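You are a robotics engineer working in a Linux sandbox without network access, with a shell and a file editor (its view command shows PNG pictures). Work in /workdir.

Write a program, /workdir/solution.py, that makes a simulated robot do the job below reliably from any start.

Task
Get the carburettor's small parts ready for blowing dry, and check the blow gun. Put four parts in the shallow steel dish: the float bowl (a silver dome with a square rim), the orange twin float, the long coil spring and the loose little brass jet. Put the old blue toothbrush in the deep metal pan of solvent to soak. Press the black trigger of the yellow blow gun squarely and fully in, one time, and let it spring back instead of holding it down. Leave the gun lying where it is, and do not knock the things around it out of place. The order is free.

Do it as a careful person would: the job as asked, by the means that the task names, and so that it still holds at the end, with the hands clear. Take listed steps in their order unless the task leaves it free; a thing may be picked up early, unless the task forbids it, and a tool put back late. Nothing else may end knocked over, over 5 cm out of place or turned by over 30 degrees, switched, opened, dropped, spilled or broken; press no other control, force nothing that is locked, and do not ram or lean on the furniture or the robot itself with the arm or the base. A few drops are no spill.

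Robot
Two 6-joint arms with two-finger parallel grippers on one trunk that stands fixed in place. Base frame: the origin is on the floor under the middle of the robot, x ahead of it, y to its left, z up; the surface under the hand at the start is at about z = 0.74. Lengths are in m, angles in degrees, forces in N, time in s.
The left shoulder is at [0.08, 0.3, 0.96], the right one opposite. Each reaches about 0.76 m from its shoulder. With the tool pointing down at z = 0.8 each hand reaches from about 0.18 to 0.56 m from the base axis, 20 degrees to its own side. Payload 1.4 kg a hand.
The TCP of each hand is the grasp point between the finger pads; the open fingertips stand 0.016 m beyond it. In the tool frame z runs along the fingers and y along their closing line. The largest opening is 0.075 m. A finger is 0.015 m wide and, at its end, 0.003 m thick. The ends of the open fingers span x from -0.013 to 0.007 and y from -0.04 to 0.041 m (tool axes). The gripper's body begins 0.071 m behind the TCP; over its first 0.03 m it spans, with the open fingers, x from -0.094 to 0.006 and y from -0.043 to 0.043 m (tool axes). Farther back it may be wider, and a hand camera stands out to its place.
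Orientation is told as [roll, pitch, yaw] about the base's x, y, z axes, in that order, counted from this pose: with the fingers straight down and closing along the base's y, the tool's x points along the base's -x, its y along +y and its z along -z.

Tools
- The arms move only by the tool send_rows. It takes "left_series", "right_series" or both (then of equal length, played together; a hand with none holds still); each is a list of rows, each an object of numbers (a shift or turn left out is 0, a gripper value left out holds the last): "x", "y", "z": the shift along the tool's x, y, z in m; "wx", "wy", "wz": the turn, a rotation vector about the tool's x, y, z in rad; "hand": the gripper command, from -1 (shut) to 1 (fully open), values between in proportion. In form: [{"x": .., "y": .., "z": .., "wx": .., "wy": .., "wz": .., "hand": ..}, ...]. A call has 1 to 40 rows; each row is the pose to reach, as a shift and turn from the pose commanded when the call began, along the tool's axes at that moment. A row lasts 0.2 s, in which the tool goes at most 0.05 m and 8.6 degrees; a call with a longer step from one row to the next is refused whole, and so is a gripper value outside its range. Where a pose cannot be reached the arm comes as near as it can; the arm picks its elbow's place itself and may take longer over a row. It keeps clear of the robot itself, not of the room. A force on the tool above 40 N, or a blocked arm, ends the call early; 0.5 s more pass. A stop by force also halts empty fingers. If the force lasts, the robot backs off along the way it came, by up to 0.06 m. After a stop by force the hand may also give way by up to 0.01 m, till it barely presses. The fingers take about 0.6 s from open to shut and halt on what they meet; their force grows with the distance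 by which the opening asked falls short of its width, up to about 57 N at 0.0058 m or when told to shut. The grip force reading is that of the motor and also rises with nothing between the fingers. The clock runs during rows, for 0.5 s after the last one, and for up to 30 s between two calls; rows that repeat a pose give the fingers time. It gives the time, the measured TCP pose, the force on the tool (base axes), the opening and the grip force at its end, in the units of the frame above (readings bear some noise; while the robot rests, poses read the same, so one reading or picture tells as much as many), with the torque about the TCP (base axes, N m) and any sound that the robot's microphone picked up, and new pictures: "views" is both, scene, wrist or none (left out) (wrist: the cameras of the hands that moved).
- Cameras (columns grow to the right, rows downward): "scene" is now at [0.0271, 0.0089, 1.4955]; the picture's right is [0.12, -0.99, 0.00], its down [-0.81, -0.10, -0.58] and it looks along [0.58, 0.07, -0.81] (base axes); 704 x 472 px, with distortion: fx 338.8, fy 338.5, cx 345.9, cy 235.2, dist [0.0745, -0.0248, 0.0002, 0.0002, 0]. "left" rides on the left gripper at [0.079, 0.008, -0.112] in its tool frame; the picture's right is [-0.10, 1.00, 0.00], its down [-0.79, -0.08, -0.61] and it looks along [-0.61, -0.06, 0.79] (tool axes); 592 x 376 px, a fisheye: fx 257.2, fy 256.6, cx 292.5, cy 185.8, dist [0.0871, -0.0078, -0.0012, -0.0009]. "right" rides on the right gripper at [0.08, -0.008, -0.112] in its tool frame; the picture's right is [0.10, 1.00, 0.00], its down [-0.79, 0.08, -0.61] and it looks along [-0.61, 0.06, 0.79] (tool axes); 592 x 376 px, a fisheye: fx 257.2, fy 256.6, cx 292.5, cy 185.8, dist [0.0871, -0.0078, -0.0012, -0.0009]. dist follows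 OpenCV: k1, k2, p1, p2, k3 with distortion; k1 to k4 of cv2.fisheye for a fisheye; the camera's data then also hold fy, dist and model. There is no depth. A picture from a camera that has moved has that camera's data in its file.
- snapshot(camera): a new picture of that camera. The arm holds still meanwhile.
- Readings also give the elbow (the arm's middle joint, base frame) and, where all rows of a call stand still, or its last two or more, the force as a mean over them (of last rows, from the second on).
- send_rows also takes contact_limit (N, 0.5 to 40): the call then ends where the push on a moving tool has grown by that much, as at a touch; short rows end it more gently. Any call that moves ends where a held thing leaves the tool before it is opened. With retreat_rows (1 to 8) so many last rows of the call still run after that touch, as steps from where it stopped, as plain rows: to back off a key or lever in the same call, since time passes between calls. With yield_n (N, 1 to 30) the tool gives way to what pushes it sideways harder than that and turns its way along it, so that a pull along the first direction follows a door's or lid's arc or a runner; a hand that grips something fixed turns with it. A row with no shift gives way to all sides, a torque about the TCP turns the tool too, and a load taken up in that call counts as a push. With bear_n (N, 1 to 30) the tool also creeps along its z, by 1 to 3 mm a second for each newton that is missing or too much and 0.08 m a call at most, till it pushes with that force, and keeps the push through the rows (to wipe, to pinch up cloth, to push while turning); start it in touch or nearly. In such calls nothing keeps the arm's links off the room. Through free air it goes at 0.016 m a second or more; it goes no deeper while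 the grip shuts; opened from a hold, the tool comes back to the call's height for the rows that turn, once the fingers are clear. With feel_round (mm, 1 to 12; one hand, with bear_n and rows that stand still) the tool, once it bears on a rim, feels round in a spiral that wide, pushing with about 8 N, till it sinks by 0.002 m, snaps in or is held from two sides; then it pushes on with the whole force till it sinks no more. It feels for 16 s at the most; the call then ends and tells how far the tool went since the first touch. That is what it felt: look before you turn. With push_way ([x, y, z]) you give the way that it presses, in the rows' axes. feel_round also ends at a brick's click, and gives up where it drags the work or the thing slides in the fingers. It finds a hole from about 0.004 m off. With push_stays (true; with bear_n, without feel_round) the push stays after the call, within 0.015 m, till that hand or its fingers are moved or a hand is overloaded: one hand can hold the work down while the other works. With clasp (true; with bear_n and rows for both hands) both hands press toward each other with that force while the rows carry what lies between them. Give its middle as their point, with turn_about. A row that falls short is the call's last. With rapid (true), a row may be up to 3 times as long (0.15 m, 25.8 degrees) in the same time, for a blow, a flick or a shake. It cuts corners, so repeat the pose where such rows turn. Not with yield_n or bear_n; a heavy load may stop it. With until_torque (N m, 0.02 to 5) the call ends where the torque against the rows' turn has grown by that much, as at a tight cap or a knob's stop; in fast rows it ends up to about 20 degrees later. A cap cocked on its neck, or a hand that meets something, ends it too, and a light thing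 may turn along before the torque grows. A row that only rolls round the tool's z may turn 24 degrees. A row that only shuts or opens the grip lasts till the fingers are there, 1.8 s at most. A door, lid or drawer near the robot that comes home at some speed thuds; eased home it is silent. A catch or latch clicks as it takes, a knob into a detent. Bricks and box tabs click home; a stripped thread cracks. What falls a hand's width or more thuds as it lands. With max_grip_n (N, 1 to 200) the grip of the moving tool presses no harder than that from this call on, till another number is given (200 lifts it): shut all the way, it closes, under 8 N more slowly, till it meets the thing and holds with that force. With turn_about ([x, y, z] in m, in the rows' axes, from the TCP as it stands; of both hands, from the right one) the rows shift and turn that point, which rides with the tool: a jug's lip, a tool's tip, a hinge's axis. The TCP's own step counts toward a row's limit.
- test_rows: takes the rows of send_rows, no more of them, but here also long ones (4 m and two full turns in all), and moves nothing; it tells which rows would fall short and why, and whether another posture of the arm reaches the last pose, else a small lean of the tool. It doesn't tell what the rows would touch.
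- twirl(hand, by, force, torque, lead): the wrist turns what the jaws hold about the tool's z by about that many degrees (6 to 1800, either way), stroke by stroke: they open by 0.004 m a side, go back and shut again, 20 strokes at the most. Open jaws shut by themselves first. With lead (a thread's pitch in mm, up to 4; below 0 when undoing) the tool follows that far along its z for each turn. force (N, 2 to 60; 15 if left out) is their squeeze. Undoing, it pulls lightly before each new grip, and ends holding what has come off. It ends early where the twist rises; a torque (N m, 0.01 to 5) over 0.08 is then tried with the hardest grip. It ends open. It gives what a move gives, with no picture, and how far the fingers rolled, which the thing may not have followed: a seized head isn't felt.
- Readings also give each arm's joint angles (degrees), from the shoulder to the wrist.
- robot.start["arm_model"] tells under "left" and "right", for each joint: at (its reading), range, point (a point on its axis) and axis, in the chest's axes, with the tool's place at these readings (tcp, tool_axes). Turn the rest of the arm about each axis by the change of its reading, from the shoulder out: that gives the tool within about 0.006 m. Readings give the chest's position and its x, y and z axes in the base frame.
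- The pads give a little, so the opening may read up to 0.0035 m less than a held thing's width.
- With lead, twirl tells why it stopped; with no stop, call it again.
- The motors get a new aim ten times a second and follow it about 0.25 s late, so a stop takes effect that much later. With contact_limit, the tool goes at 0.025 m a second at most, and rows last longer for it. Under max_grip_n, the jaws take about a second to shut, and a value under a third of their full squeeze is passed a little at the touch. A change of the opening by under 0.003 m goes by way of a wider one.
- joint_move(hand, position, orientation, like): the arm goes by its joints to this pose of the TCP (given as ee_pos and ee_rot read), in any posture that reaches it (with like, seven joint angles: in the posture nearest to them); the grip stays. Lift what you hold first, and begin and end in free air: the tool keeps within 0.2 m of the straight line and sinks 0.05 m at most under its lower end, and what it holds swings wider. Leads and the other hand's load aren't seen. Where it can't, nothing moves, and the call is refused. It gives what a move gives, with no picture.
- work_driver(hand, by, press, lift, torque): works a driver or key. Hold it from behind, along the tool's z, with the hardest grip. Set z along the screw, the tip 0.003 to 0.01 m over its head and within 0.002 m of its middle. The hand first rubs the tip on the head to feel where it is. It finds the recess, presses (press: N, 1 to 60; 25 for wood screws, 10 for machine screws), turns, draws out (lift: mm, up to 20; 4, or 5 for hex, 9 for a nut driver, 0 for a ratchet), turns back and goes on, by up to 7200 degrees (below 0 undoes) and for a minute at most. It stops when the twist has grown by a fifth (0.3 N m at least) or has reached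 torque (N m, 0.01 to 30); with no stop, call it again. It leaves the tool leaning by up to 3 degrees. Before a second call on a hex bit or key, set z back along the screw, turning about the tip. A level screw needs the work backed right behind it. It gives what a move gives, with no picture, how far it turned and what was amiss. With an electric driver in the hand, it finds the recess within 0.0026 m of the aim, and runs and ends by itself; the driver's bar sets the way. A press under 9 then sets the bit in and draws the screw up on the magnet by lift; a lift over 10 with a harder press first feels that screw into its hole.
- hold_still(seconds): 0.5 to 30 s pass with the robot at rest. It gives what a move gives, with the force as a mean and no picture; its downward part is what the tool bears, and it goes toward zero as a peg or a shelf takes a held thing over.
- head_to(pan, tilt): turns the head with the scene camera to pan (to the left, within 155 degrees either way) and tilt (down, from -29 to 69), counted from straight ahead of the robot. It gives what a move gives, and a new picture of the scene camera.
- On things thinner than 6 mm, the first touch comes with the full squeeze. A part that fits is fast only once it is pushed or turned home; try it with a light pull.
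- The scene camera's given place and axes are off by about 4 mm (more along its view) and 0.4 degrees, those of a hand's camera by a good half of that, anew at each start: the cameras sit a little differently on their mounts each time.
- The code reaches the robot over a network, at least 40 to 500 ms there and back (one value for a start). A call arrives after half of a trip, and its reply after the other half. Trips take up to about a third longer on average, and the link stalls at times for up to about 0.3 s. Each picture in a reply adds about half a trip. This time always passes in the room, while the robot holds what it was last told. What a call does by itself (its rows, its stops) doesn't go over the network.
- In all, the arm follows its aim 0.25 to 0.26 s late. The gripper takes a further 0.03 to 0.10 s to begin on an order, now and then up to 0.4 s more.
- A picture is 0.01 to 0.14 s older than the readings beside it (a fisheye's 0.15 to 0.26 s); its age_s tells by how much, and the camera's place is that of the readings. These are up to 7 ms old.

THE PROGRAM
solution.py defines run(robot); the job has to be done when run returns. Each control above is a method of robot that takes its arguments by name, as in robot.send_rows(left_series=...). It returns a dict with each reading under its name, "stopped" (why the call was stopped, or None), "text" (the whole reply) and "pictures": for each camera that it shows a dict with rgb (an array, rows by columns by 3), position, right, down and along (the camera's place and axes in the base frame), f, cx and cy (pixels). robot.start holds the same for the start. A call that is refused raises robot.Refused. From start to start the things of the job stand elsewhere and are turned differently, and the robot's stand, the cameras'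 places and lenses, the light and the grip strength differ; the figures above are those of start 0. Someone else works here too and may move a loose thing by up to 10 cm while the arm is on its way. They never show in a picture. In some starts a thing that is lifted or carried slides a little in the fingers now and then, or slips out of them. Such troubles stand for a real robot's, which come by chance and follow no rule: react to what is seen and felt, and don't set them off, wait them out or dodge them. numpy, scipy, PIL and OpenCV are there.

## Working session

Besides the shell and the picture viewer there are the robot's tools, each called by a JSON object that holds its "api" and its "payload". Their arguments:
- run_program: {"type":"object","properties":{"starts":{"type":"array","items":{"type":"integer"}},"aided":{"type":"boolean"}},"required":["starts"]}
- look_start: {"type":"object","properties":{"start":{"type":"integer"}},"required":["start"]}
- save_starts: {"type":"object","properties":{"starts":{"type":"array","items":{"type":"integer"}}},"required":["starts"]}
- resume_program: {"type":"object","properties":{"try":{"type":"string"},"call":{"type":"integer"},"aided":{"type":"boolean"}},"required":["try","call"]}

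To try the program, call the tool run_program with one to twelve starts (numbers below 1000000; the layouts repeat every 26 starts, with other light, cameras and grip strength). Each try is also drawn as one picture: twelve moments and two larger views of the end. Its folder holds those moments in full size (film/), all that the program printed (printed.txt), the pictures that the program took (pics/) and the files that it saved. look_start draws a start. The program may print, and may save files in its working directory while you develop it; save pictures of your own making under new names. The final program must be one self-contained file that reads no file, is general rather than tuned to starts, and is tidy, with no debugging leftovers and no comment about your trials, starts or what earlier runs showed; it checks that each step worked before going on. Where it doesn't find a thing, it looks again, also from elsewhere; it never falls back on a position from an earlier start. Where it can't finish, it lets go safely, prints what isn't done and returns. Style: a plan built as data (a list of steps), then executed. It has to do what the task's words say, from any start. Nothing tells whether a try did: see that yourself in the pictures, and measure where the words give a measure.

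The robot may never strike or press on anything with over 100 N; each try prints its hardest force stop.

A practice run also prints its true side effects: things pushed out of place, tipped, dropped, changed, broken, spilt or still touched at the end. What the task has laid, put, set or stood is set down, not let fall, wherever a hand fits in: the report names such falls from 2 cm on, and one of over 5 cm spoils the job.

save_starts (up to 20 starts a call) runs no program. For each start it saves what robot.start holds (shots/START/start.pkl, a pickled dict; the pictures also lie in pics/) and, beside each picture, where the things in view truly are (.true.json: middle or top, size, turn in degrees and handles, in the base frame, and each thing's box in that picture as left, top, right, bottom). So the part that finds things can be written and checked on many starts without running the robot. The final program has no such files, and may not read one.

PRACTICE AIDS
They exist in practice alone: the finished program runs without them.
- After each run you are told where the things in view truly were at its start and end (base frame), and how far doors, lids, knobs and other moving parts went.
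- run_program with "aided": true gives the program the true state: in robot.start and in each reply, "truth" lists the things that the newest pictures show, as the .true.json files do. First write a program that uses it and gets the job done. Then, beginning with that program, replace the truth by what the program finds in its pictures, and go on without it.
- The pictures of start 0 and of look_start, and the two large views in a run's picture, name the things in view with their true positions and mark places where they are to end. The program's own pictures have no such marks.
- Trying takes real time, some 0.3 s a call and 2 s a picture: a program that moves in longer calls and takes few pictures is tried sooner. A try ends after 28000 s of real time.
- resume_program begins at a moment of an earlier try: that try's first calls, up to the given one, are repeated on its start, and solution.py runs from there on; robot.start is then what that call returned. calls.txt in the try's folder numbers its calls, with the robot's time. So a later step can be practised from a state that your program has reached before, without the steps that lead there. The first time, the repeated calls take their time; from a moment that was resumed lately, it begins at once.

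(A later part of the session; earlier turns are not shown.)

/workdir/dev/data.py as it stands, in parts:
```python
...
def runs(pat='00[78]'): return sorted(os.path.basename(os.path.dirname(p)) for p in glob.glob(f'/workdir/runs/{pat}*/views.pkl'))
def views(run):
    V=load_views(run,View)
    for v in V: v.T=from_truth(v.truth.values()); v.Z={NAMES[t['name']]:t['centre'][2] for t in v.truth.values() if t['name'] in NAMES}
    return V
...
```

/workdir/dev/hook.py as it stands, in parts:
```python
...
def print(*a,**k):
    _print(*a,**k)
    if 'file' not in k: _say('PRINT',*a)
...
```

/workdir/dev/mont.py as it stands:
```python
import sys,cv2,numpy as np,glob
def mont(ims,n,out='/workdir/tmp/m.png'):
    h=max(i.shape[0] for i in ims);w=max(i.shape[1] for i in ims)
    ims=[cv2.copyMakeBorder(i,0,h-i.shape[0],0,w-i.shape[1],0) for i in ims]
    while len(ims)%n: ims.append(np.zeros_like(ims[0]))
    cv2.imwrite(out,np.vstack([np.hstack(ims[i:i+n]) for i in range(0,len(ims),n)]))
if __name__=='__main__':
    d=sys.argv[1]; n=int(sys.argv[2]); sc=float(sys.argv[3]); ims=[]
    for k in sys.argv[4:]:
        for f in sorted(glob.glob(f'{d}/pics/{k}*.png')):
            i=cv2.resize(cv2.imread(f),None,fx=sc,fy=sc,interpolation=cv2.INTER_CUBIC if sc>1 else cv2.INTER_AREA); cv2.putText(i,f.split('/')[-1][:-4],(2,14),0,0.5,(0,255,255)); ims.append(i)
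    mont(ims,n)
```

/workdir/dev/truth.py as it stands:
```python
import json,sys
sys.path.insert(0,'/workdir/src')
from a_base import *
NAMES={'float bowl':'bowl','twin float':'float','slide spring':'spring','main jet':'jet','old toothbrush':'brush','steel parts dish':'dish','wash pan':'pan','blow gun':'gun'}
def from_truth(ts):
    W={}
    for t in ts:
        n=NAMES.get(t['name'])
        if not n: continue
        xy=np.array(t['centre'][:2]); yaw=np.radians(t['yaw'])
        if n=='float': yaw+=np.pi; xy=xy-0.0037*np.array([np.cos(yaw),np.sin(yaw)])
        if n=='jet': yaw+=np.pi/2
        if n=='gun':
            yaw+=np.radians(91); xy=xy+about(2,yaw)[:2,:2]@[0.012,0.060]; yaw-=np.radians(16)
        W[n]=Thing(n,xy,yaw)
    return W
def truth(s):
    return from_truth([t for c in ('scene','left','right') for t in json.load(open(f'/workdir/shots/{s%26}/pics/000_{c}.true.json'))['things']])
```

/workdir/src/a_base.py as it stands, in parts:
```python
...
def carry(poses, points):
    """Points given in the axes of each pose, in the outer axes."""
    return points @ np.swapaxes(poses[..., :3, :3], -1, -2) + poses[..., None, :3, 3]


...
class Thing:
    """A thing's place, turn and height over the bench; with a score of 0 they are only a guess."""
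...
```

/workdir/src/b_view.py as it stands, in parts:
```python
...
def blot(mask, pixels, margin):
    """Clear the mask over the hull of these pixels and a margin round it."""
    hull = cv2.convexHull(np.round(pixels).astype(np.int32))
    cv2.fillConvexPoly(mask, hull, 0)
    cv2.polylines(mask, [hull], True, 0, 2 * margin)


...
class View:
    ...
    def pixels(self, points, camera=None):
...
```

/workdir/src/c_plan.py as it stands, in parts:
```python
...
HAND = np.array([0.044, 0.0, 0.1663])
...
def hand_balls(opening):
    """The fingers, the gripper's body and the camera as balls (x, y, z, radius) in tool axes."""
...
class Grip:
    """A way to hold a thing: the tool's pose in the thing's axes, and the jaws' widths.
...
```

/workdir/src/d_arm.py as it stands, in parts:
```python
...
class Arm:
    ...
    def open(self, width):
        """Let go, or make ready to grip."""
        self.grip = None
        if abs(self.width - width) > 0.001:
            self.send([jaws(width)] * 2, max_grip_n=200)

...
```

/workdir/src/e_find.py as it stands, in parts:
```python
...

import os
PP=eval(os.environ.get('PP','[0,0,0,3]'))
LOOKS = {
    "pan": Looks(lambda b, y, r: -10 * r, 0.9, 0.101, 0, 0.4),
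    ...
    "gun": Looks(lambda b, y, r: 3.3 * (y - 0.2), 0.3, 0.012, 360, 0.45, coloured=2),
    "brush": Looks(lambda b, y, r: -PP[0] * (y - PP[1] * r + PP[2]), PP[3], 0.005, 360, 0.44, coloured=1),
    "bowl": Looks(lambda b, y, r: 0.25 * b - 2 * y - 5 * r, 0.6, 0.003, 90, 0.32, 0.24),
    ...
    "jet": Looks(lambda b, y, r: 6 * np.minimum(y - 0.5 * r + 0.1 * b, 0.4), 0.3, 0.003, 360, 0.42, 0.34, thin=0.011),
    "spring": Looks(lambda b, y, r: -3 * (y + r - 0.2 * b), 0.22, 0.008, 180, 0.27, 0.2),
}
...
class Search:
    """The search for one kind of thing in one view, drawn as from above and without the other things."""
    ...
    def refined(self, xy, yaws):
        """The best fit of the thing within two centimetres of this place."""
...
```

```bash
cd /workdir; cat src/c_plan.py src/d_arm.py; cat dev/mk.sh; ls dev runs | tr '\n' ' '
```

```text
from b_view import *

# ---------------------------------------------------------------- the arm's geometry

UPPER, FORE, KINK, WRIST = 0.264, 0.2522, np.radians(13.76), 0.074
HAND = np.array([0.044, 0.0, 0.1663])
LOWEST = np.radians([-100, -60, 30, -86, 8, -115])
HIGHEST = np.radians([100, 110, 170, 86, 172, 115])


def shoulder(side):
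    return np.array([0.06, 0.3 * SIGN[side], 0.96])


def forward(side, joints):
    """The tool's poses at these joint angles."""
    s = SIGN[side]
    a, b, c, d, e, f = np.moveaxis(joints, -1, 0)
    links = ((UPPER, b), (FORE, b + c - KINK), (WRIST, b + c + d))
    r = 0.02 + sum(length * np.sin(angle) for length, angle in links)
    z = sum(length * np.cos(angle) for length, angle in links)
    axes = (about(2, -s * a) @ about(1, b + c + d - np.pi) @ about(0, s * (e - np.pi / 2))
            @ about(2, s * f) @ DOWN)
    return pose(shoulder(side) + np.stack([r * np.cos(a), -s * r * np.sin(a), z], -1) + axes @ HAND, axes)


def inverse(side, poses):
    """The joint angles of these poses; out of reach, the elbow comes out straight."""
    s, axes = SIGN[side], poses[..., :3, :3]
    x, y, z = np.moveaxis(poses[..., :3, 3] - axes @ HAND - shoulder(side), -1, 0)
    heading = np.arctan2(y, x)
    m = about(2, -heading) @ axes @ DOWN
    pitch = np.arctan2(m[..., 0, 2], m[..., 2, 2])
    r, z = np.hypot(x, y) - 0.02 + WRIST * np.sin(pitch), z + WRIST * np.cos(pitch)
    bend = np.arccos(np.clip((r * r + z * z - UPPER ** 2 - FORE ** 2) / (2 * UPPER * FORE), -1, 1))
    b = np.arctan2(r, z) - np.arctan2(FORE * np.sin(bend), UPPER + FORE * np.cos(bend))
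    return np.stack([-s * heading, b, bend + KINK, pitch + np.pi - b - bend - KINK,
                     np.pi / 2 - s * np.arcsin(np.clip(m[..., 1, 2], -1, 1)),
                     s * np.arctan2(m[..., 1, 0], m[..., 1, 1])], -1)


def strain(joints):
    """A cost that grows near the joints' limits and is infinite beyond them."""
    room = np.degrees(np.minimum(joints - LOWEST, HIGHEST - joints))
    near = np.maximum(1 - room / [10, 10, 25, 10, 15, 10], 0)
    return np.where(room.min(-1) < 0, np.inf, 3 * (near ** 2).sum(-1))


@cache
def hand_balls(opening):
    """The fingers, the gripper's body and the camera as balls (x, y, z, radius) in tool axes."""
    balls = []
    for z in np.linspace(0.016, -0.061, 12):
        heel = -0.006 - 0.95 * (0.016 - z)
        thick = np.interp(-z, [-0.016, 0, 0.03, 0.06], [0.003, 0.007, 0.018, 0.035])
        for side, (x, y) in product((-1, 1), ((0.006, 0), (0.006, thick), (heel, 0), (heel, thick),
                                              (heel / 2, thick))):
            balls.append((x, side * (opening / 2 + y), z, 0))
    half = max(0.056, opening / 2 + 0.038) - 0.016
    balls += [(x, y, -0.076, 0.019) for x in np.linspace(-0.079, -0.009, 4) for y in np.linspace(-half, half, 6)]
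    balls += [(-0.044, 0, z, r) for z, r in ((-0.115, 0.036), (-0.15, 0.04), (-0.19, 0.05))]
    balls += [(x, 0, -0.12, 0.012) for x in (0.01, 0.03, 0.05)] + [(0.086, 0, -0.121, 0.022)]
    return np.array(balls)


def clearance(poses, balls, things, bench=True):
    """For each pose, the least gap between the balls and the things, the stand and the bench.

    With bench false, the points that have no radius may touch the bench.
    """
    points = carry(poses, balls[:, :3])
    ahead, above = points[..., 0] - STAND_FRONT, points[..., 2] - STAND_TOP
    gap = np.hypot(np.maximum(ahead, 0), np.maximum(above, 0)) - 0.004
    gap = np.minimum(gap, np.where((balls[:, 3] > 0) | bench, points[..., 2] - BENCH, np.inf))
    for thing in things:
        gap = np.minimum(gap, thing.distance(points))
    return (gap - balls[:, 3]).min(-1)


def crowding(gap, wanted, least):
    """A cost that grows as a gap shrinks under the wanted one and is infinite under the least."""
    return np.where(gap < least, np.inf, 4 * np.maximum((wanted - gap) / (wanted - least), 0) ** 2)


def cheapest(costs, further, batch=120, batches=40):
    """The index and cost of the best choice; further(indices) adds the costs that take long."""
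    best, order = (None, np.inf), np.argsort(costs)
    for k in range(0, min(len(order), batch * batches), batch):
        some = order[k:k + batch]
        some = some[costs[some] < best[1]]
        if not len(some):
            break
        total = costs[some] + further(some)
        if total.min() < best[1]:
            best = (some[total.argmin()], total.min())
    return best


# ---------------------------------------------------------------- choosing grips and places

@dataclass
class Grip:
    """A way to hold a thing: the tool's pose in the thing's axes, and the jaws' widths.

    The hand may come askew by an angle; the jaws then turn the thing straight as they shut.
    """
    name: str
    tool: np.ndarray
    askew: float
    width: float
    opening: float
    cost: float

    @property
    def taking(self):
        middle = carry(self.tool, PAD)[0]
        return pose(middle, about(2, self.askew)) @ shifted(self.tool, -middle)

    @property
    def balls(self):
        """The held thing as balls in tool axes."""
        return np.pad(carry(np.linalg.inv(self.tool), thing_points(self.name)), ((0, 0), (0, 1)))

    def thing_at(self, tool, foot=0.0):
        """The thing as it would lie if let go with the tool in this pose."""
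        place = tool @ np.linalg.inv(self.tool)
        return Thing(self.name, place[:2, 3], np.arctan2(place[1, 0], place[0, 0]), foot)


# Ways to hold: place along the thing, turn in degrees, most askew, width, opening, fingertips' height, cost.
HOLDS = {
    "bowl": [(0, a, 0, 0.051, WIDEST, 0.008, 0.5 if a % 90 else 0) for a in range(0, 180, 30)],
    "float": [(0, 0, 24, 0.041, 0.062, 0.002, 0), (0.004, 90, 12, 0.03, 0.058, 0.002, 3)],
    "spring": [(x, 0, 36, 0.0146, opening, 0.0, abs(x) * 60 + (0.036 - opening) * 100)
               for x in (0, -0.012, 0.012, -0.024, 0.024) for opening in (0.036, 0.027)],
    "jet": [(-0.005, 0, 48, 0.007, 0.026, -0.002, 0), (-0.005, 0, 36, 0.007, 0.017, -0.002, 1.5),
            (0, 90, 0, 0.028, 0.042, -0.002, 8)],
    "brush": [(x, 0, 48, 0.014 if x < 0 else 0.007, 0.036, -0.001, cost)
              for x, cost in ((-0.072, 0.5), (-0.06, 0.1), (-0.048, 0), (-0.03, 0), (-0.012, 0.1),
                              (0.015, 1.5), (0.05, 3))],
    "gun": [(-0.005, 0, 0, 0.053, WIDEST, 0.004, 0), (-0.005, 0, 0, 0.053, 0.066, 0.007, 2)],
}
LEANS = np.radians([-30, -20, -10, 0, 10, 20, 30, 35, 40, 44, 48])
PAD = np.array([[-0.003, 0, 0.01]])
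SQUEEZE_LINE = -0.0148
RELEASE = 0.008
HOVER = 0.055


def grips(name):
    """All the grips that are considered for a thing."""
    found = []
    for (x, angle, most, width, opening, height, cost), half_turn, lean in product(HOLDS[name], (0, 180), LEANS):
        axes = facing(np.radians(angle + half_turn), lean)
        place = np.array([x, SQUEEZE_LINE if name == "gun" else 0, 0]) - axes @ PAD[0]
        place[2] = height + 0.016 * np.cos(lean) + 0.006 * abs(np.sin(lean))
        found += [Grip(name, pose(place, axes), askew, width, min(opening + 0.03 * np.tan(abs(askew)), WIDEST),
                       cost + 2 * (lean - 0.25) ** 2 + 3 * abs(askew) + 7 * askew ** 2)
                  for askew in np.radians(np.arange(-most, most + 1, 12))]
    return found


def hand_costs(arm, tools, opening, others):
    """The cost of bringing the hand straight down to each of these poses."""
    ways = shifted(tools[:, None], np.outer([0, 0.025, HOVER], UP))
    costs = strain(arm.joints_for(ways)).max(-1)
    able = np.isfinite(costs)
    if able.any():
        costs[able] += crowding(clearance(ways[able], hand_balls(opening), others, bench=False).min(-1), 0.018, 0.002)
    return costs


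def best_grip(arms, thing, others, way_for):
    """The cost, arm and grip that serve best both to take a thing and for the way_for(arm, grip) after."""
    choices = [(grip.cost + hand_costs(arm, (thing.pose @ grip.taking)[None], grip.opening, others)[0], arm, grip)
               for arm, grip in product(arms, grips(thing.name))]
    best, onward = (np.inf, None, None), {}
    for cost, arm, grip in sorted(choices, key=itemgetter(0)):
        if cost >= best[0] or (len(onward) > 24 and cost + min(onward.values()) > best[0] and best[0] < 9):
            break
        hold = (arm, grip.tool.tobytes())
        if hold not in onward:
            onward[hold] = way_for(arm, grip)[0]
        best = min(best, (cost + onward[hold], arm, grip), key=itemgetter(0))
    return best


def dish_places(name, dish, others):
    """Poses of a part on the dish's floor, with costs; it is to leave room for the next one."""

    def room(points):
        to_wall = TUBS["dish"][0] - np.linalg.norm(points[..., :2] - dish.xy, axis=-1)
        return np.min([to_wall, *(thing.distance(points) for thing in others if thing.foot)], axis=0)

    spots = grid(dish.xy - 0.055, dish.xy + 0.055, 0.005, DISH_FLOOR).reshape(-1, 3)
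    places = pose(spots[room(spots) > 0.004, None], about(2, np.radians(np.arange(0, 360, 15)))).reshape(-1, 4, 4)
    outline = thing_points(name)
    gap = room(carry(places, outline[outline[:, 2] == 0])).min(-1)
    places, gap = places[gap > 0], gap[gap > 0]
    to_part = Thing(name, np.zeros(2), foot=-BENCH).distance(carry(np.linalg.inv(places), spots[::3]))
    left = np.minimum(room(spots[::3]), to_part).max(-1)
    return places, crowding(gap, 0.006, 0) + 200 * (left.max(initial=0) - left)


def way_into_dish(places, cost, others, arm, grip):
    """The best of these places for a held part: cost, and tool poses from there up and out."""
    outline = thing_points(grip.name)
    tools, costs = [], []
    for tip, drop in product(np.radians([0] if grip.name == "bowl" else [0, -15, 15, -30, 30]), (0, 0.008, 0.016)):
        tipped = grip.tool @ pose([0, 0, 0], about(1, tip))
        heights = carry(tipped @ np.linalg.inv(grip.tool), outline)[:, 2]
        lowest = min(heights.min(), carry(tipped, np.array([[0.006, 0, 0.016], [-0.006, 0, 0.016]]))[:, 2].min() + 0.001)
        tools.append(places @ shifted(tipped, (drop - lowest) * UP))
        costs.append(cost + 400 * (drop + heights.mean() - lowest - outline[:, 2].mean()))
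    ways = shifted(np.concatenate(tools)[:, None], np.outer([0, 0.022, 0.045], UP))
    balls = hand_balls(grip.width + RELEASE)
    best, cost = cheapest(
        np.concatenate(costs) + strain(arm.joints_for(ways[:, ::2])).max(-1),
        lambda k: crowding(clearance(ways[k, 0], balls, others, bench=False), 0.009, 0.001))
    return cost, None if best is None else ways[best]


def brush_rests(pan):
    """Poses of the brush with its head on the pan's floor and its handle at the rim, with costs."""
    slope, heading, roll = combinations(np.radians([31, 35, 40, 46, 53]), np.radians(np.arange(0, 360, 10)),
                                        np.radians(np.arange(-120, 121, 12)))
    _, rim, height = TUBS["pan"]
    out = np.minimum(height / np.tan(slope) + 0.008 / np.sin(slope) - rim + 0.004, 0.073)
    head = np.column_stack([out * np.cos(heading), out * np.sin(heading), 0 * out]) + [*pan.xy, BENCH + 0.006]
    axes = about(2, heading) @ about(1, slope) @ about(0, roll)
    return pose(head - axes @ [0.095, 0, 0.006], axes), (np.degrees(slope) - 31) / 6 + 0.25 * roll ** 2


def way_into_pan(pan, others, arm, grip):
    """The best rest in the pan for the held brush: cost, and tool poses from there up and out."""
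    rests, cost = brush_rests(pan)
    back = shoulder(arm.side) * [1, 1, 0] - [*pan.xy, 0]
    rise = np.outer([0, 0.03, 0.06, 0.09, 0.115], UP) + np.outer([0, 0, 0.003, 0.008, 0.015], back / np.linalg.norm(back))
    ways = shifted((rests @ grip.tool)[:, None], rise)
    cost = cost + strain(arm.joints_for(ways[:, ::4])).max(-1)
    # The fingertips are to stay out of the solvent.
    cost += 100 * np.maximum(BENCH + 0.062 - carry(ways[:, 0], np.array([[0, 0, 0.016]]))[:, 0, 2], 0)
    balls = hand_balls(grip.width + RELEASE)

    def tightness(k):
        return (crowding(clearance(ways[k, :2], balls, others).min(-1), 0.016, 0.004)
                + crowding(clearance(ways[k, 1:], grip.balls, [pan]).min(-1), 0.004, -0.001))

    best, cost = cheapest(cost, tightness, 40, 12)
    return cost, None if best is None else ways[best]


def lookout(arm, xy, heading, things):
    """The cost and the tool's pose of the best stand from which this hand's camera sees a spot."""
    yaw, lean, far = combinations(np.radians(np.arange(-90, 91, 15)), LEANS, [0.9, 1, 1.15, 1.4])
    axes = facing(yaw, lean)
    sight = arm.mount[:3, 3] + np.outer(0.25 * far, [-0.39, 0, 0.92])
    poses = pose([*xy, BENCH] - np.einsum("nij,nj->ni", axes, sight), axes)
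    cost = strain(arm.joints_for(poses)) + (yaw - heading) ** 2 + 2 * (lean + 0.3) ** 2 + 4 * np.abs(far - 1)
    best, cost = cheapest(cost, lambda k: crowding(clearance(poses[k], hand_balls(WIDEST), things), 0.06, 0.025))
    return cost, None if best is None else poses[best]


def regrip_places(arms, thing, others, way_for, is_bare):
    """Poses on bare bench near a thing, and what it would cost to take it from each and on its way."""
    steps = np.arange(-0.24, 0.25, 0.04)
    x, y, yaw = combinations(steps, steps, np.radians(np.arange(0, 360, 15)))
    places = pose(np.column_stack([x, y, 0 * x]) + thing.pose[:3, 3], about(2, yaw))
    points = carry(places, thing_points(thing.name))
    free = is_bare(points).all(-1) & (np.min([other.distance(points).min(-1) for other in others], axis=0) > 0.03)
    places, costs = places[free], np.full(free.sum(), np.inf)
    for arm in arms:
        options = [(grip.cost + way_for(arm, grip)[0], grip)
                   for grip in grips(thing.name) if not grip.askew and grip.cost < 1.2]
        for cost, grip in sorted(options, key=itemgetter(0))[:12]:
            if np.isfinite(cost):
                costs = np.minimum(costs, cost + hand_costs(arm, places @ grip.tool, grip.opening, others))
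    return places, costs + 6 * np.hypot(x, y)[free]


def way_onto_bench(places, onward, others, arm, grip):
    """The best of these places for a held thing: cost, and tool poses from there up."""
    best, cost = cheapest(onward, lambda k: hand_costs(arm, places[k] @ grip.tool, grip.width + RELEASE, others))
    return cost, None if best is None else shifted(places[best] @ grip.tool, np.outer([0, 0.022, 0.045], UP))
from b_view import *
from c_plan import *

# ---------------------------------------------------------------- moving an arm

# How far friction keeps each joint behind its command while its angle rises or falls.
LAG_RISING = np.radians([0.3, 0.65, 0.25, 0.3, 0.3, 0.25])
LAG_FALLING = np.radians([0.25, 0.75, 0.55, 0.4, 0.3, 0.35])
RAISES = np.radians([0, 2, 4, 7, 11, 16, 24, 34])
GRIP_FORCE = 20


def jaws(width):
    """A row that only sets the jaws."""
    return {"hand": float(np.clip(2 * width / WIDEST - 1, -1, 1))}


class Arm:
    """One arm. Poses are in the bench map; the joints' offsets and a shift lead there from the readings."""

    def __init__(self, robot, side):
        self.robot, self.side, self.reply = robot, side, robot.start
        self.command, self.lead, self.amiss = self.reading, np.zeros(6), np.zeros(6)
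        self.offsets, self.shift, self.sightings = np.zeros(6), np.zeros(3), []
        self.open_views = [View(robot.start["pictures"][side])]
        self.mount = self.given_mount = np.linalg.inv(self.reading) @ self.open_views[0].pose
        self.grip = self.taken_at = None

    @property
    def reading(self):
        axes = Rotation.from_euler("xyz", self.reply[f"{self.side}_ee_rot"], degrees=True).as_matrix()
        return pose(self.reply[f"{self.side}_ee_pos"], axes @ DOWN)

    @property
    def width(self):
        return self.reply[f"{self.side}_gripper_width"]

    @property
    def joints(self):
        return inverse(self.side, self.reading)

    @property
    def tool(self):
        return self.poses_at(self.joints)

    @property
    def balls(self):
        return np.vstack([hand_balls(self.width), *([self.grip.balls] if self.grip else [])])

    def poses_at(self, joints):
        return shifted(forward(self.side, joints + self.offsets), self.shift)

    def joints_for(self, poses):
        return inverse(self.side, shifted(poses, -self.shift)) - self.offsets

    def send(self, rows, **options):
        self.reply = self.robot.send_rows(**{f"{self.side}_series": rows}, **options)
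        stopped = self.reply["stopped"]
        if stopped or "out of reach" in self.reply["text"]:
            self.command, self.lead, self.amiss = self.reading, np.zeros(6), np.zeros(6)
        if self.grip and (self.width < max(0.002, self.grip.width / 4) or "left the tool" in str(stopped)):
            name, self.grip = self.grip.name, None
            raise Trouble(f"the {name} is not in the fingers")
        if stopped:
            raise Trouble(f"the {self.side} arm was stopped: {stopped}")

    def path(self, stations, pace):
        """Joint angles for each row, from here through the stations, with a pause at each."""
        rows = [self.joints]
        for station in stations:
            poses = forward(self.side, np.linspace(rows[-1], station, 11))
            shifts = np.linalg.norm(np.diff(poses[:, :3, 3], axis=0), axis=1)
            turns = np.linalg.norm(turn_of((np.linalg.inv(poses[:-1]) @ poses[1:])[:, :3, :3]), axis=1)
            count = int(10 * max(shifts.max() / 0.04, turns.max() / 0.12) / pace) + 2
            rows += [*np.linspace(rows[-1], station, count)[1:], station]
        return np.array(rows)

    def follow(self, stations, pace, to_touch=False):
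        """Move through joint angles; the command leads by the joints' lag and by what was last amiss."""
        path = self.path(stations, pace)
        commands = []
        for before, joints in zip(path, [*path[1:], path[-1]]):
            self.lead = np.clip(self.lead + np.clip(8 * (joints - before), -0.012, 0.012), -LAG_FALLING, LAG_RISING)
            commands.append(forward(self.side, joints + self.lead + self.amiss))
        for k in range(0, len(commands), 40):
            steps = np.linalg.inv(self.command) @ commands[k:k + 40]
            self.command = commands[k:k + 40][-1]
            self.send([dict(zip(("x", "y", "z", "wx", "wy", "wz"), row.tolist()))
                       for row in np.hstack([steps[:, :3, 3], turn_of(steps[:, :3, :3])])])
        if not to_touch:
            self.amiss += np.clip(inverse(self.side, self.command) - self.joints - self.lead - self.amiss, -0.015, 0.015)

    def move(self, *poses, to_touch=False):
        """Go slowly through poses near by."""
        self.follow(self.joints_for(np.array(poses)), 0.3, to_touch)

    def rise(self, height):
        self.move(shifted(self.tool, height * UP))

    def descend(self, goal):
        """Line up over the goal and come straight down to it; the fingertips may touch there."""
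        above = shifted(goal, 0.018 * UP)
        for _ in range(3):
            self.move(above)
            if np.linalg.norm((self.tool - above)[:2, 3]) < 0.002:
                break
        self.move(shifted(goal, 0.006 * UP))
        self.move(goal, to_touch=True)
        if (self.tool - goal)[2, 3] > 0.003:
            self.move(shifted(goal, -0.003 * UP), to_touch=True)

    def travel(self, goal, things):
        """Swing to the goal, with the shoulder raised as far as the things on the way ask."""
        first, last = self.joints, self.joints_for(goal)
        margin, pace = (0.016, 0.55) if self.grip else (0.03, 0.9)
        best = (-np.inf, None)
        for raises in sorted(product(RAISES, RAISES), key=sum):
            stations = [*([first, last] - np.outer(raises, np.eye(6)[1])), last]
            poses = self.poses_at(self.path(stations, 0.3))
            gap, places = clearance(poses, self.balls, things), poses[:, :3, 3]
            at_ends = gap[[0, -1]] + 0.2 * np.linalg.norm(places[:, None] - places[[0, -1]], axis=2) - 0.003
            spare = (gap - np.minimum(at_ends.min(1), margin)).min()
            best = max(best, (spare, stations), key=itemgetter(0))
            if spare > 0:
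                break
        self.follow(best[1], pace)

    def open(self, width):
        """Let go, or make ready to grip."""
        self.grip = None
        if abs(self.width - width) > 0.001:
            self.send([jaws(width)] * 2, max_grip_n=200)

    def close(self, grip):
        self.grip = grip
        self.send([jaws(0)] * 3, max_grip_n=GRIP_FORCE)
        self.grip, self.taken_at = replace(grip, width=self.width), self.tool

    def look(self, bench):
        """Take a picture with the hand's camera, and learn from it where the hand is."""
        view = View(self.robot.snapshot(camera=self.side)["pictures"][self.side])
        if self.width > WIDEST - 0.0006 and len(self.open_views) < 4:
            self.open_views.append(view)
            self.mount = fit_mount(self.open_views, self.given_mount)
        balls = hand_balls(self.width)
        fingers = [balls[(balls[:, 3] == 0) & (balls[:, 1] * side >= 0)] for side in (-1, 1)]
        body = np.column_stack(combinations([0.006, -0.03], [-0.045, 0.045], [-0.06, -0.11]))
        for part in (*fingers, body, *([self.grip.balls] if self.grip else [])):
            blot(view.mask, view.pixels(part[:, :3], self.mount), 5)
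        view.pose = self.tool @ self.mount
        if bench.match(view, self.tool[:3, 3]):
            self.sightings.append((self.joints, view.pose))
            self.fit_errors()
        return view

    def fit_errors(self):
        """Fit the offsets and the shift to all the poses in which the camera was, the last foremost."""
        joints, cameras = map(np.array, zip(*self.sightings))
        to_tools = self.mount @ np.linalg.inv(cameras)
        weights = np.append(np.full(len(joints) - 1, len(joints) ** -0.5), 3)[:, None]

        def misses(errors):
            self.offsets, self.shift = 0.03 * errors[:6], 0.005 * errors[6:]
            miss = to_tools @ self.poses_at(joints)
            return np.append(weights * np.hstack([miss[:, :3, 3] / 0.001, turn_of(miss[:, :3, :3]) / 0.005]), errors)

        misses(least_squares(misses, np.zeros(9)).x)
#!/bin/bash
# usage: mk.sh [hook.py [aided.py]]
cd /workdir; (cat src/[a-f]_*.py | grep -v '^from [a-f]_[a-z]* import \*' | python3 -c "
import sys,re
s=sys.stdin.read()
print(re.sub(r'\n+(# -{20,} )',r'\n\n\n\1',s).rstrip())"; for f in "$@"; do cat dev/$f; done) > solution.py; python3 -m py_compile solution.py
dev: aided.py c1.py c2.py c3.py c4.py cases.py data.py e1.py ends.py f1.py f2.py f3.py f4.py geo.py hook.py kin.py lay.py m1.py mk.sh mont.py p1.py p2.py p3.py p4.py reg.py s1.py sm.py sm.sh sv.py t1.py t2.py t3.py t4.py t5.py t6.py t7.py t8.py t9.py tr.sh truth.py vload.py x1.py x2.py x_common.py  runs: 003_start11 004_start11 005_start11 005_start4 006_start11 007_start11 008_start0 008_start16 008_start17 008_start2 008_start4 008_start5 008_start8 008_start9 009_start104 009_start105 009_start106 010_start107 010_start108 010_start109 010_start110 010_start111 010_start112 010_start113 010_start114 010_start115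 010_start116 010_start117 010_start118 011_start108 012_start108 
```

```bash
cd /workdir; python3 - <<'E'
import re
p='src/e_find.py'; s=open(p).read()
s=s.replace("import os\nPP=eval(os.environ.get('PP','[0,0,0,3]'))\n","")
s=s.replace("-PP[0] * (y - PP[1] * r + PP[2]), PP[3]","-10 * (y - 0.5 * r + 0.06), 0.5")
s=s.replace("180, 0.27, 0.2)","180, 0.27, 0.24)")
open(p,'w').write(s)
E
cat dev/hook.py; cat dev/sm.py; cat dev/vload.py; cat dev/sv.py
```

```text
# ================= development hook
import pickle, time, traceback
from scipy.optimize import least_squares
_NAMES={'float bowl':'bowl','twin float':'float','slide spring':'spring','main jet':'jet','old toothbrush':'brush','steel parts dish':'dish','wash pan':'pan','blow gun':'gun','solvent bottle':'bottle'}
_LOG=[]; _VIEWS=[]; _TRUTH={}; _F=open('trace.txt','w')
def _say(*a): print(*a,file=_F,flush=True)
class _Proxy:
    def __init__(s,r): s.r=r; s.start=r.start; s.Refused=r.Refused; s.n=0
    def __getattr__(s,name):
        def f(**kw):
            r=getattr(s.r,name)(**kw); s.n+=1
            if r.get('truth'):
                for t in r['truth']:
                    o=_TRUTH.get(t['name'])
                    if o and t['name']!='fallen leaf' and np.linalg.norm(np.subtract(o['centre'],t['centre']))>0.006: _say('TRUE',t['name'],o['centre'],o.get('yaw'),'->',t['centre'],t.get('yaw'),t.get('tilt'))
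                    _TRUTH[t['name']]=t
            _LOG.append((name,kw,{k:v for k,v in r.items() if k!='pictures'}))
            if name=='send_rows':
                h='left' if 'left_series' in kw else 'right'
                extra=[l for l in r['text'].split('\n') if not l.startswith(('right_','left_','chest','clock','head '))]
                _say(f"  {s.n} t{r['clock']} {h[0]} n{len(kw[h+'_series'])} {r[h+'_ee_pos']} F{r[h+'_ft_force']} w{r[h+'_gripper_width']} {r[h+'_gripper_force']}",r['stopped'] or '',*extra)
            return r
        return f
def _wrap(cls,name,after=None,before=None):
    old=getattr(cls,name)
    def f(self,*a,**k):
        if before: before(self,*a,**k)
        r=old(self,*a,**k)
        if after: after(self,r,*a,**k)
        return r
    setattr(cls,name,f)
def _desc(g):
    x=-g.tool[:3,0]; y=g.tool[:3,1]
    return f"x{g.tool[0,3]*1000:.0f} a{np.degrees(np.arctan2(-y[0],y[1])):.0f}{np.degrees(g.askew):+.0f} l{np.degrees(np.arcsin(x[2])):.0f}"
def _vinit(v,r,pic):
    v.truth=dict(_TRUTH); v.call=len(_LOG); v.where=[f.name for f in traceback.extract_stack() if f.name not in ('f','_vinit')][-4:]; v.tag=_TAG[0]; _VIEWS.append(v)
_TAG=['']
_wrap(View,'__init__',_vinit)
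def _looked(a,v,b):
    v.side=a.side; v.tool=a.tool; v.mount=a.mount; v.width=a.width; v.held=a.grip and (a.grip.name,a.grip.tool)
    _say(f"  look {len(_VIEWS)-1} {v.matched} {np.round((a.tool-a.before)[:3,3]*1000,1)} {np.round(np.degrees(turn_of(a.tool[:3,:3]@a.before[:3,:3].T)),1)}")
_wrap(Arm,'look',_looked,lambda a,b:setattr(a,'before',a.tool))
_T=lambda t:t and f"{t.name} {np.round(t.xy,3)} {np.degrees(t.yaw):.0f} f{t.foot} s{t.score:.2f}"
_old_find=find
def find(view,old,others,dish=None):
    r=_old_find(view,old,others,dish); view.finds=getattr(view,'finds',[])+[(old.__dict__.copy(),[o.__dict__.copy() for o in others],bool(dish),r and r.__dict__.copy())]
    _say('FIND',_T(r) or 'NONE '+_T(old),r and np.round((r.xy-old.xy)*1000)); return r
_wrap(Job,'hints',lambda j,r,v,n:_say('HINTS',n,*map(_T,r)))
_old_attempt=attempt
_print=print
def print(*a,**k):
    _print(*a,**k)
    if 'file' not in k: _say('PRINT',*a)
_wrap(Arm,'follow',lambda a,r,st,*x,**k:_say(f"      err {np.round((a.tool-a.poses_at(st[-1]))[:3,3]*1000,1)}"))
_wrap(Job,'best_grip',lambda j,r,n,*a:_say('GRIP',n,round(r[0],1),r[1] and r[1].side,r[2] and _desc(r[2])))
_old_carry=carry_out
def carry_out(job,step):
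    _TAG[0]=step.things[0] if step.things else step.text
    t0=time.process_time(); _say('STEP',step.text); r=_old_carry(job,step); _say('END',r,f'cpu {time.process_time()-t0:.0f}'); return r
def _thing(t):
    n=_NAMES[t['name']]; xy=np.array(t['centre'][:2]); yaw=np.radians(t['yaw'])
    if n=='float': yaw+=np.pi; xy=xy-0.0037*np.array([np.cos(yaw),np.sin(yaw)])
    if n=='jet': yaw+=np.pi/2
    if n=='gun':
        yaw+=np.radians(91); xy=xy+about(2,yaw)[:2,:2]@[0.012,0.060]; yaw-=np.radians(16)
    return Thing(n,xy,yaw)
_old_run=run
def run(robot):
    try:
        p=_Proxy(robot); _old_run(p); View(p.snapshot(camera='scene')['pictures']['scene'])
    finally:
        pickle.dump(_LOG,open('log.pkl','wb'))
        pickle.dump([{**v.__dict__,'rgb':cv2.imencode('.png',v.rgb.astype(np.uint8))[1],'mask':cv2.imencode('.png',v.mask.astype(np.uint8))[1]} for v in _VIEWS],open('views.pkl','wb'))
"""One line a run, with whatever stands out."""
import sys,glob,re,os,numpy as np
for d in sorted(sum((glob.glob(f'/workdir/runs/{p}*') for p in sys.argv[1:]),[])):
    if not os.path.exists(d+'/trace.txt'): continue
    out=[]; lastgrip=None; fmax=0
    for l in open(d+'/trace.txt'):
        l=l.strip()
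        if l.startswith('STEP'): out.append('#'+next((w for w in('trigger','toothbrush','bowl','twin','spring','jet','clear') if w in l),'survey')[:3])
        elif l.startswith('look'):
            k=l.split()[1]
            if 'False' in l: out.append(f'L{k}:unmatched')
        elif l.startswith('FIND NONE'): out.append(f'L{k}:NO-{l.split()[2]}')
        elif l.startswith('FIND'):
            s=float(re.search(r' s([\d.]+)',l)[1]); dx=np.array(re.findall(r'\[([^]]*)\]',l)[-1].split(),float)
            if s<1.12 or (np.linalg.norm(dx)>12 and out[-1:]!=['#sur']): out.append(f'L{k}:{l.split()[1]}(s{s},{np.linalg.norm(dx):.0f}mm)')
        elif l.startswith('GRIP'):
            if l!=lastgrip: out.append('g'+l.split()[2].split('.')[0]+l.split()[3][0])
            lastgrip=l
        elif l.startswith('PRINT'): out.append('<'+l.split(': ',1)[-1].replace('PRINT ','')+'>')
        elif m:=re.search(r' F\[([^]]*)\]',l):
            f=np.linalg.norm(np.array(m[1].split(','),float))
            if f>14: out.append(f'F{f:.0f}@{l.split()[0]}')
            if h:=re.search(r'heard: (\w+)',l): out.append(f'{h[1]}@{l.split()[0]}')
    print(os.path.basename(d)[9:],' '.join(out))
import pickle,cv2,numpy as np
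def load_views(run,View):
    out=[]
    for d in pickle.load(open(f'/workdir/runs/{run}/views.pkl','rb')):
        v=View.__new__(View); v.__dict__.update(d); v.rgb=cv2.imdecode(d['rgb'],1).astype(np.float32); v.mask=cv2.imdecode(d['mask'],0).astype(np.float32); v.run=run; v.k=len(out); out.append(v)
    return out
from data import *
from e_find import *
def draw(v,mask=True):
    im=v.rgb.astype(np.uint8)[...,::-1].copy()
    if mask: cv2.drawContours(im,cv2.findContours(v.mask.astype(np.uint8),cv2.RETR_LIST,cv2.CHAIN_APPROX_NONE)[0],-1,(255,128,0))
    for old,oth,d,r in getattr(v,'finds',[]):
        if r:
            t=Thing(**r)
            for p in shapes(t.name): cv2.polylines(im,[cv2.convexHull(np.int32(v.pixels(carry(t.pose,p))))],True,(0,255,0))
    cv2.putText(im,f'{v.run}/{v.k}',(2,12),0,.45,(0,255,255)); return im
if __name__=='__main__':
    ims=[]
    for a in sys.argv[1:]:
        r,ks=a.split(':'); V=views(os.path.basename(sorted(glob.glob(f'/workdir/runs/*_start{r}'))[-1]))
        ims+=[draw(V[int(k)]) for k in ks.split(',')]
    mont(ims,2)
```

```bash
cd /workdir; grep -B1 -h "FIND.*pan" runs/009*/trace.txt runs/010*/trace.txt | grep -v '^--' | paste - - | cut -c1-150; cat dev/data.py
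```

```text
  look 13 True [-1.4  0.4 -2.9] [ 0.2  0.4 -0.4]	FIND pan [0.69  0.001] -0 f0.0 s1.79 [1. 1.]
  look 9 True [ 0.1  3.5 -3. ] [0.8 0.3 0.6]	FIND pan [ 0.648 -0.011] -0 f0.0 s1.75 [2. 1.]
  look 10 True [-1.1  0.9 -0.1] [ 0.3  0.2 -0.2]	FIND pan [0.587 0.157] -0 f0.0 s1.83 [2. 4.]
  look 11 True [0.2 0.9 0.2] [0.4 0.5 0.4]	FIND pan [ 0.694 -0.01 ] -0 f0.0 s1.82 [1. 0.]
  look 17 False [0. 0. 0.] [0. 0. 0.]	FIND pan [ 0.775 -0.016] -0 f0.0 s0.67 [ 8. -0.]
  look 14 True [ 0.5 -2.4 -1.6] [ 0.8  0.8 -0.2]	FIND pan [ 0.677 -0.019] -0 f0.0 s1.76 [1. 0.]
  look 10 True [-0.5  4.3 -2.4] [0.5 0.3 0.7]	FIND pan [ 0.644 -0.018] -0 f0.0 s1.80 [ 0. -1.]
  look 12 True [-1.3  2.2 -3.1] [1.1 1.  0.1]	FIND pan [ 0.678 -0.058] -0 f0.0 s1.34 [ 0. -1.]
  look 10 True [-0.3  2.6 -2.2] [0.6 0.2 0.1]	FIND pan [0.666 0.055] -0 f0.0 s1.82 [2. 3.]
  look 17 True [-3.   3.6 -4.5] [ 0.7 -0.1  0.4]	FIND NONE pan [0.749 0.031] -0 f0.0 s1.67 None
  look 23 True [-3.8  2.7 -5.1] [1.  0.  0.5]	FIND pan [0.758 0.036] -0 f0.0 s0.59 [8. 5.]
  look 9 True [ 2.4  4.7 -2.6] [0.7 0.4 0.4]	FIND pan [ 0.686 -0.078] -0 f0.0 s1.79 [ 0. -0.]
  look 8 True [-0.2 -0.  -6. ] [0.8 0.6 0.6]	FIND pan [ 0.547 -0.022] -0 f0.0 s1.71 [ 0. -1.]
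  look 11 True [-1.4 -2.1 -0.2] [ 0.8 -0.1  0. ]	FIND pan [0.543 0.035] -0 f0.0 s1.84 [1. 1.]
  look 8 True [-4.2 -0.4 -5.9] [ 0.2  0.4 -0.7]	FIND pan [0.694 0.078] -0 f0.0 s1.71 [2. 1.]
  look 10 False [0. 0. 0.] [0. 0. 0.]	FIND pan [0.607 0.029] -0 f0.0 s1.64 [-1.  0.]
import sys,glob,os
sys.path[:0]=['/workdir/src','/workdir/dev']
from truth import *
from b_view import *
from vload import load_views
from mont import mont
def runs(pat='00[78]'): return sorted(os.path.basename(os.path.dirname(p)) for p in glob.glob(f'/workdir/runs/{pat}*/views.pkl'))
def views(run):
    V=load_views(run,View)
    for v in V: v.T=from_truth(v.truth.values()); v.Z={NAMES[t['name']]:t['centre'][2] for t in v.truth.values() if t['name'] in NAMES}
    return V
def crop(v,xy,half,h,n=160,gain=1):
    P=grid(np.array(xy)-half,np.array(xy)+half,2*half/(n-1),h)[::-1,::-1]
    return np.ascontiguousarray(np.clip(sample(v.rgb,v.pixels(P))*gain,0,255).astype(np.uint8)[...,::-1])
```

```bash
cd /workdir/dev; export OMP_NUM_THREADS=1 OPENBLAS_NUM_THREADS=1; python3 sv.py 113:17,18,23,24 108:17,18
```

```text
Traceback (most recent call last):
  File "/workdir/dev/sv.py", line 14, in <module>
    r,ks=a.split(':'); V=views(os.path.basename(sorted(glob.glob(f'/workdir/runs/*_start{r}'))[-1]))
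                         ~~~~~^^^^^^^^^^^^^^^^^^^^^^^^^^^^^^^^^^^^^^^^^^^^^^^^^^^^^^^^^^^^^^^^^^^^^^
  File "/workdir/dev/data.py", line 9, in views
    V=load_views(run,View)
  File "/workdir/dev/vload.py", line 4, in load_views
    for d in pickle.load(open(f'/workdir/runs/{run}/views.pkl','rb')):
                         ~~~~^^^^^^^^^^^^^^^^^^^^^^^^^^^^^^^^^^^^^^^
FileNotFoundError: [Errno 2] No such file or directory: '/workdir/runs/012_start108/views.pkl'
```

View /workdir/tmp/m.png

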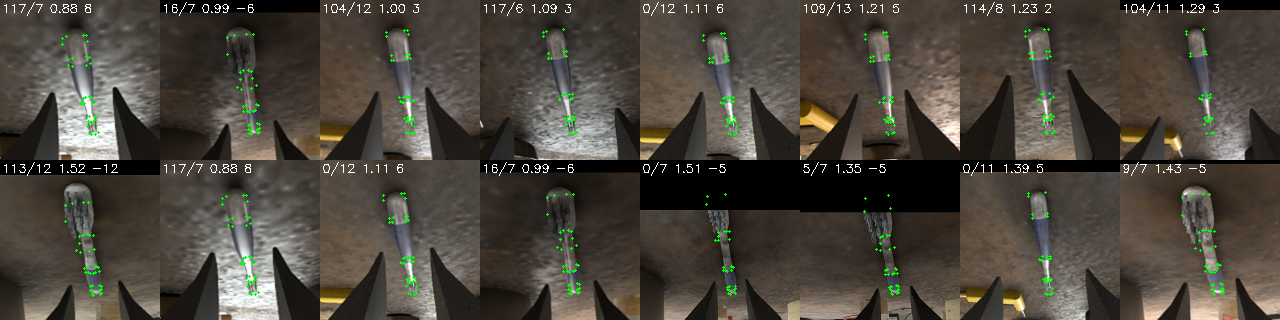

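```bash
cd /workdir/dev; export OMP_NUM_THREADS=1 OPENBLAS_NUM_THREADS=1; sed -i "s#glob.glob(f'/workdir/runs/\*_start{r}'))\[-1\])#map(os.path.dirname,glob.glob(f'/workdir/runs/*_start{r}/views.pkl')))[-1])#" sv.py; python3 sv.py 113:17,18,23,24 108:17,18
```

```text
(no output)
```

View /workdir/tmp/m.png

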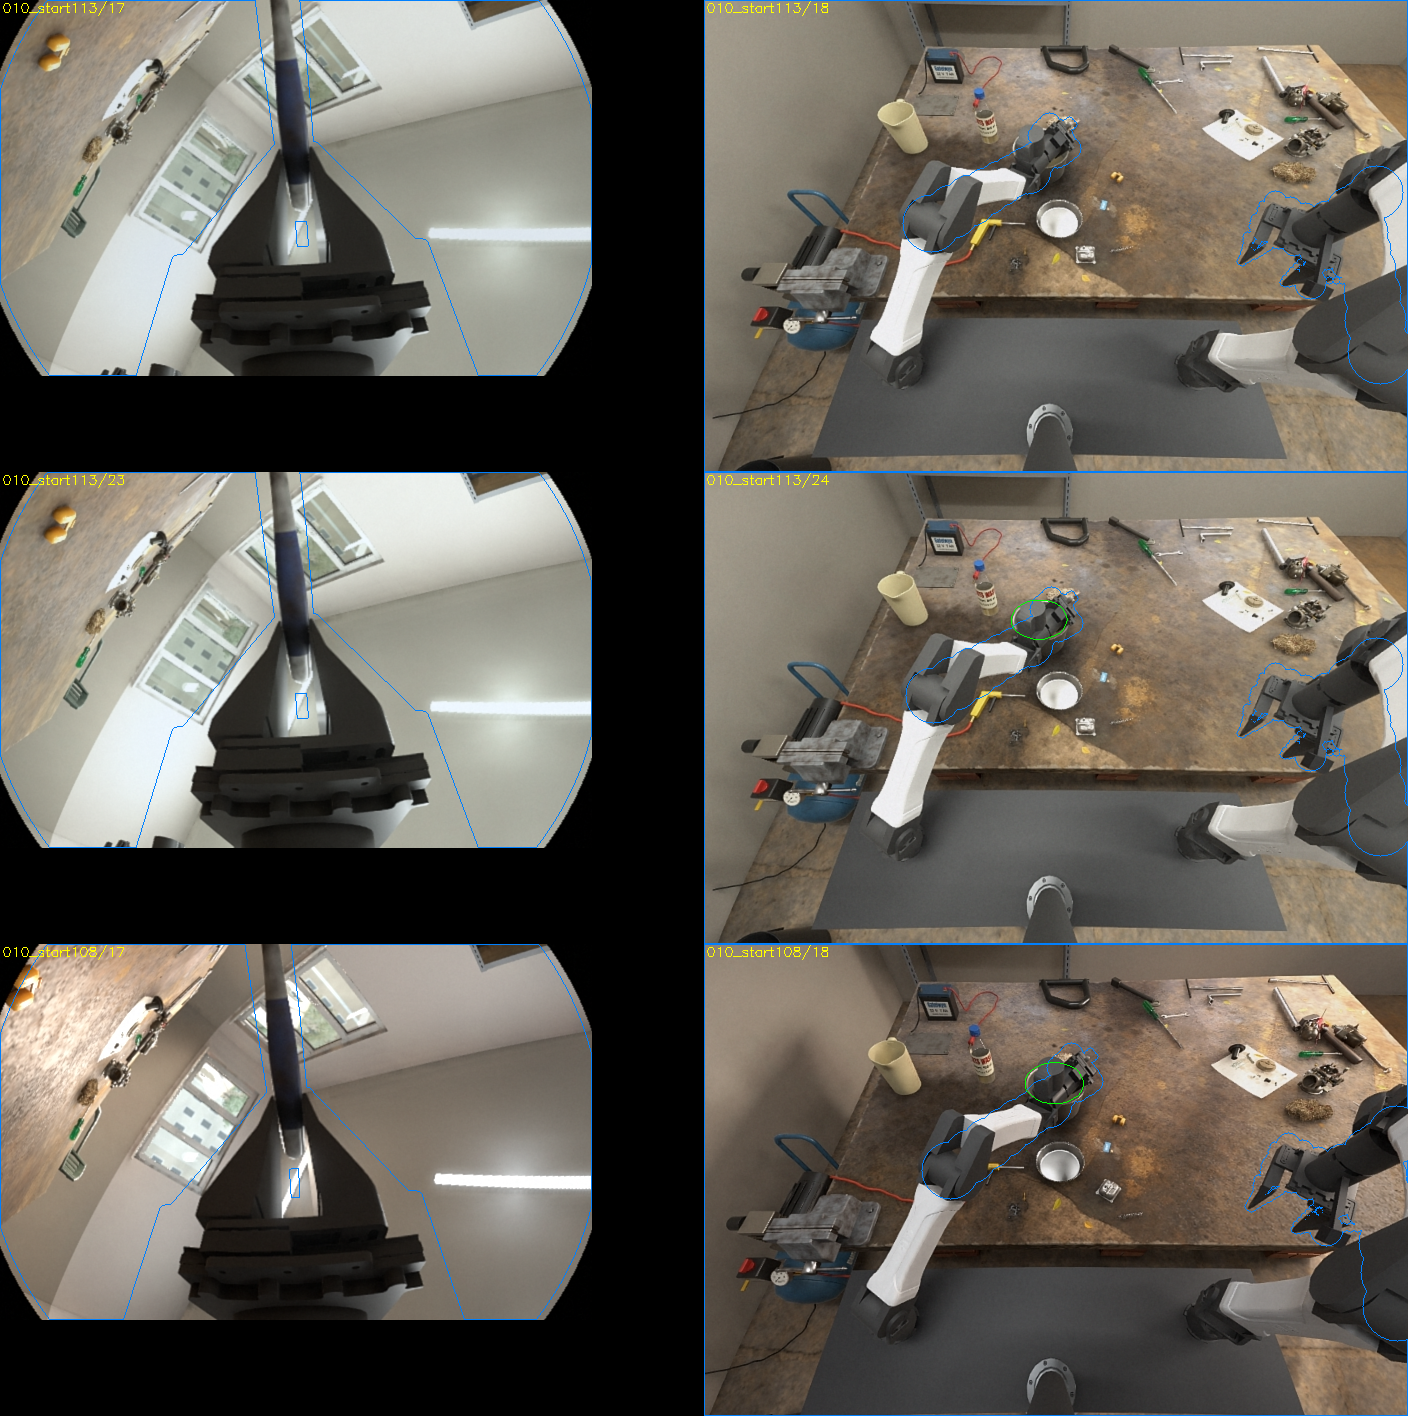

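```bash
cd /workdir/dev; export OMP_NUM_THREADS=1 OPENBLAS_NUM_THREADS=1; cat > f5.py <<'E'
from data import *
from e_find import *
import pickle
for run in runs('009')+runs('010'):
    V=views(run); log=pickle.load(open(f'/workdir/runs/{run}/log.pkl','rb'))
    for v in V:
        for old,oth,d,r in getattr(v,'finds',[]):
            if old['name']!='pan': continue
            h=V[v.k-1]; rep=next(l[2] for l in log[v.call-1::-1] if l[0]=='send_rows')
            balls=np.vstack([hand_balls(h.width),Grip(h.held[0],h.held[1],0,0,0,0).balls])
            out=[]
            for m0,m1 in ((0.01,0.01),(0.006,0.004),(0.006,0.0),(0.006,-0.004)):
                v.mask[:]=1
                forearm=np.linspace(carry(h.tool,-HAND[None])[0],rep[f'{h.side}_elbow'],8)
                for p,rad in zip([*carry(h.tool,balls[:,:3]),*forearm],[*balls[:,3],*[0.04]*8]):
                    blot(v.mask,v.pixels(p[None]),int(v.focal[0]*max(rad+m1,m0)/np.linalg.norm(p-v.eye)))
                o=Thing(**old); O=[Thing(**x) for x in oth]
                s=Search(v,'pan',O); same=s.refined(o.xy,np.zeros(1))
                fake=[s.refined(o.xy+0.06*np.array([np.cos(a),np.sin(a)]),np.zeros(1)).score for a in np.arange(0,6.2,0.52)]
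                out.append(f"{same.score:.2f} {np.linalg.norm(same.xy-o.xy)*1000:2.0f}mm f{max(fake):.2f}")
            print(run,v.k,' | '.join(out))
E
python3 f5.py
```

```text
009_start104 14 1.54  1mm f0.55 | 1.59  1mm f0.53 | 1.61  1mm f0.51 | 1.63  1mm f0.50
009_start105 10 1.49  2mm f0.59 | 1.54  3mm f0.57 | 1.55  3mm f0.57 | 1.57  3mm f0.56
009_start106 11 1.75  5mm f0.66 | 1.75  5mm f0.64 | 1.75  5mm f0.64 | 1.74  5mm f0.63
010_start107 12 1.66  1mm f0.54 | 1.69  1mm f0.54 | 1.73  1mm f0.53 | 1.72  1mm f0.53
010_start108 18 0.83  8mm f0.55 | 0.90  7mm f0.55 | 0.94  6mm f0.55 | 0.96  5mm f0.53
010_start109 15 1.48  1mm f0.66 | 1.54  1mm f0.65 | 1.57  1mm f0.66 | 1.60  1mm f0.67
010_start110 11 1.54  1mm f0.51 | 1.56  1mm f0.54 | 1.56  1mm f0.55 | 1.53  1mm f0.55
010_start111 13 1.26  0mm f0.66 | 1.35  0mm f0.66 | 1.39  0mm f0.65 | 1.43  0mm f0.63
010_start112 11 1.74  3mm f0.52 | 1.75  2mm f0.50 | 1.76  2mm f0.48 | 1.76  2mm f0.50
010_start113 18 0.61  9mm f0.54 | 0.67 10mm f0.46 | 0.71  4mm f0.47 | 0.83  8mm f0.46
010_start113 24 0.74 10mm f0.48 | 0.80 10mm f0.51 | 0.78 10mm f0.52 | 0.78  8mm f0.53
010_start114 10 1.56  0mm f0.53 | 1.63  0mm f0.52 | 1.64  0mm f0.52 | 1.66  0mm f0.51
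010_start115 9 1.50  1mm f0.50 | 1.53  1mm f0.51 | 1.50  1mm f0.51 | 1.47  1mm f0.51
010_start116 12 1.67  2mm f0.59 | 1.70  2mm f0.59 | 1.72  2mm f0.58 | 1.73  2mm f0.57
010_start117 9 1.48  2mm f0.56 | 1.52  2mm f0.54 | 1.53  2mm f0.55 | 1.54  2mm f0.55
010_start118 11 1.45  1mm f0.49 | 1.43  1mm f0.47 | 1.42  1mm f0.49 | 1.41  1mm f0.55
```

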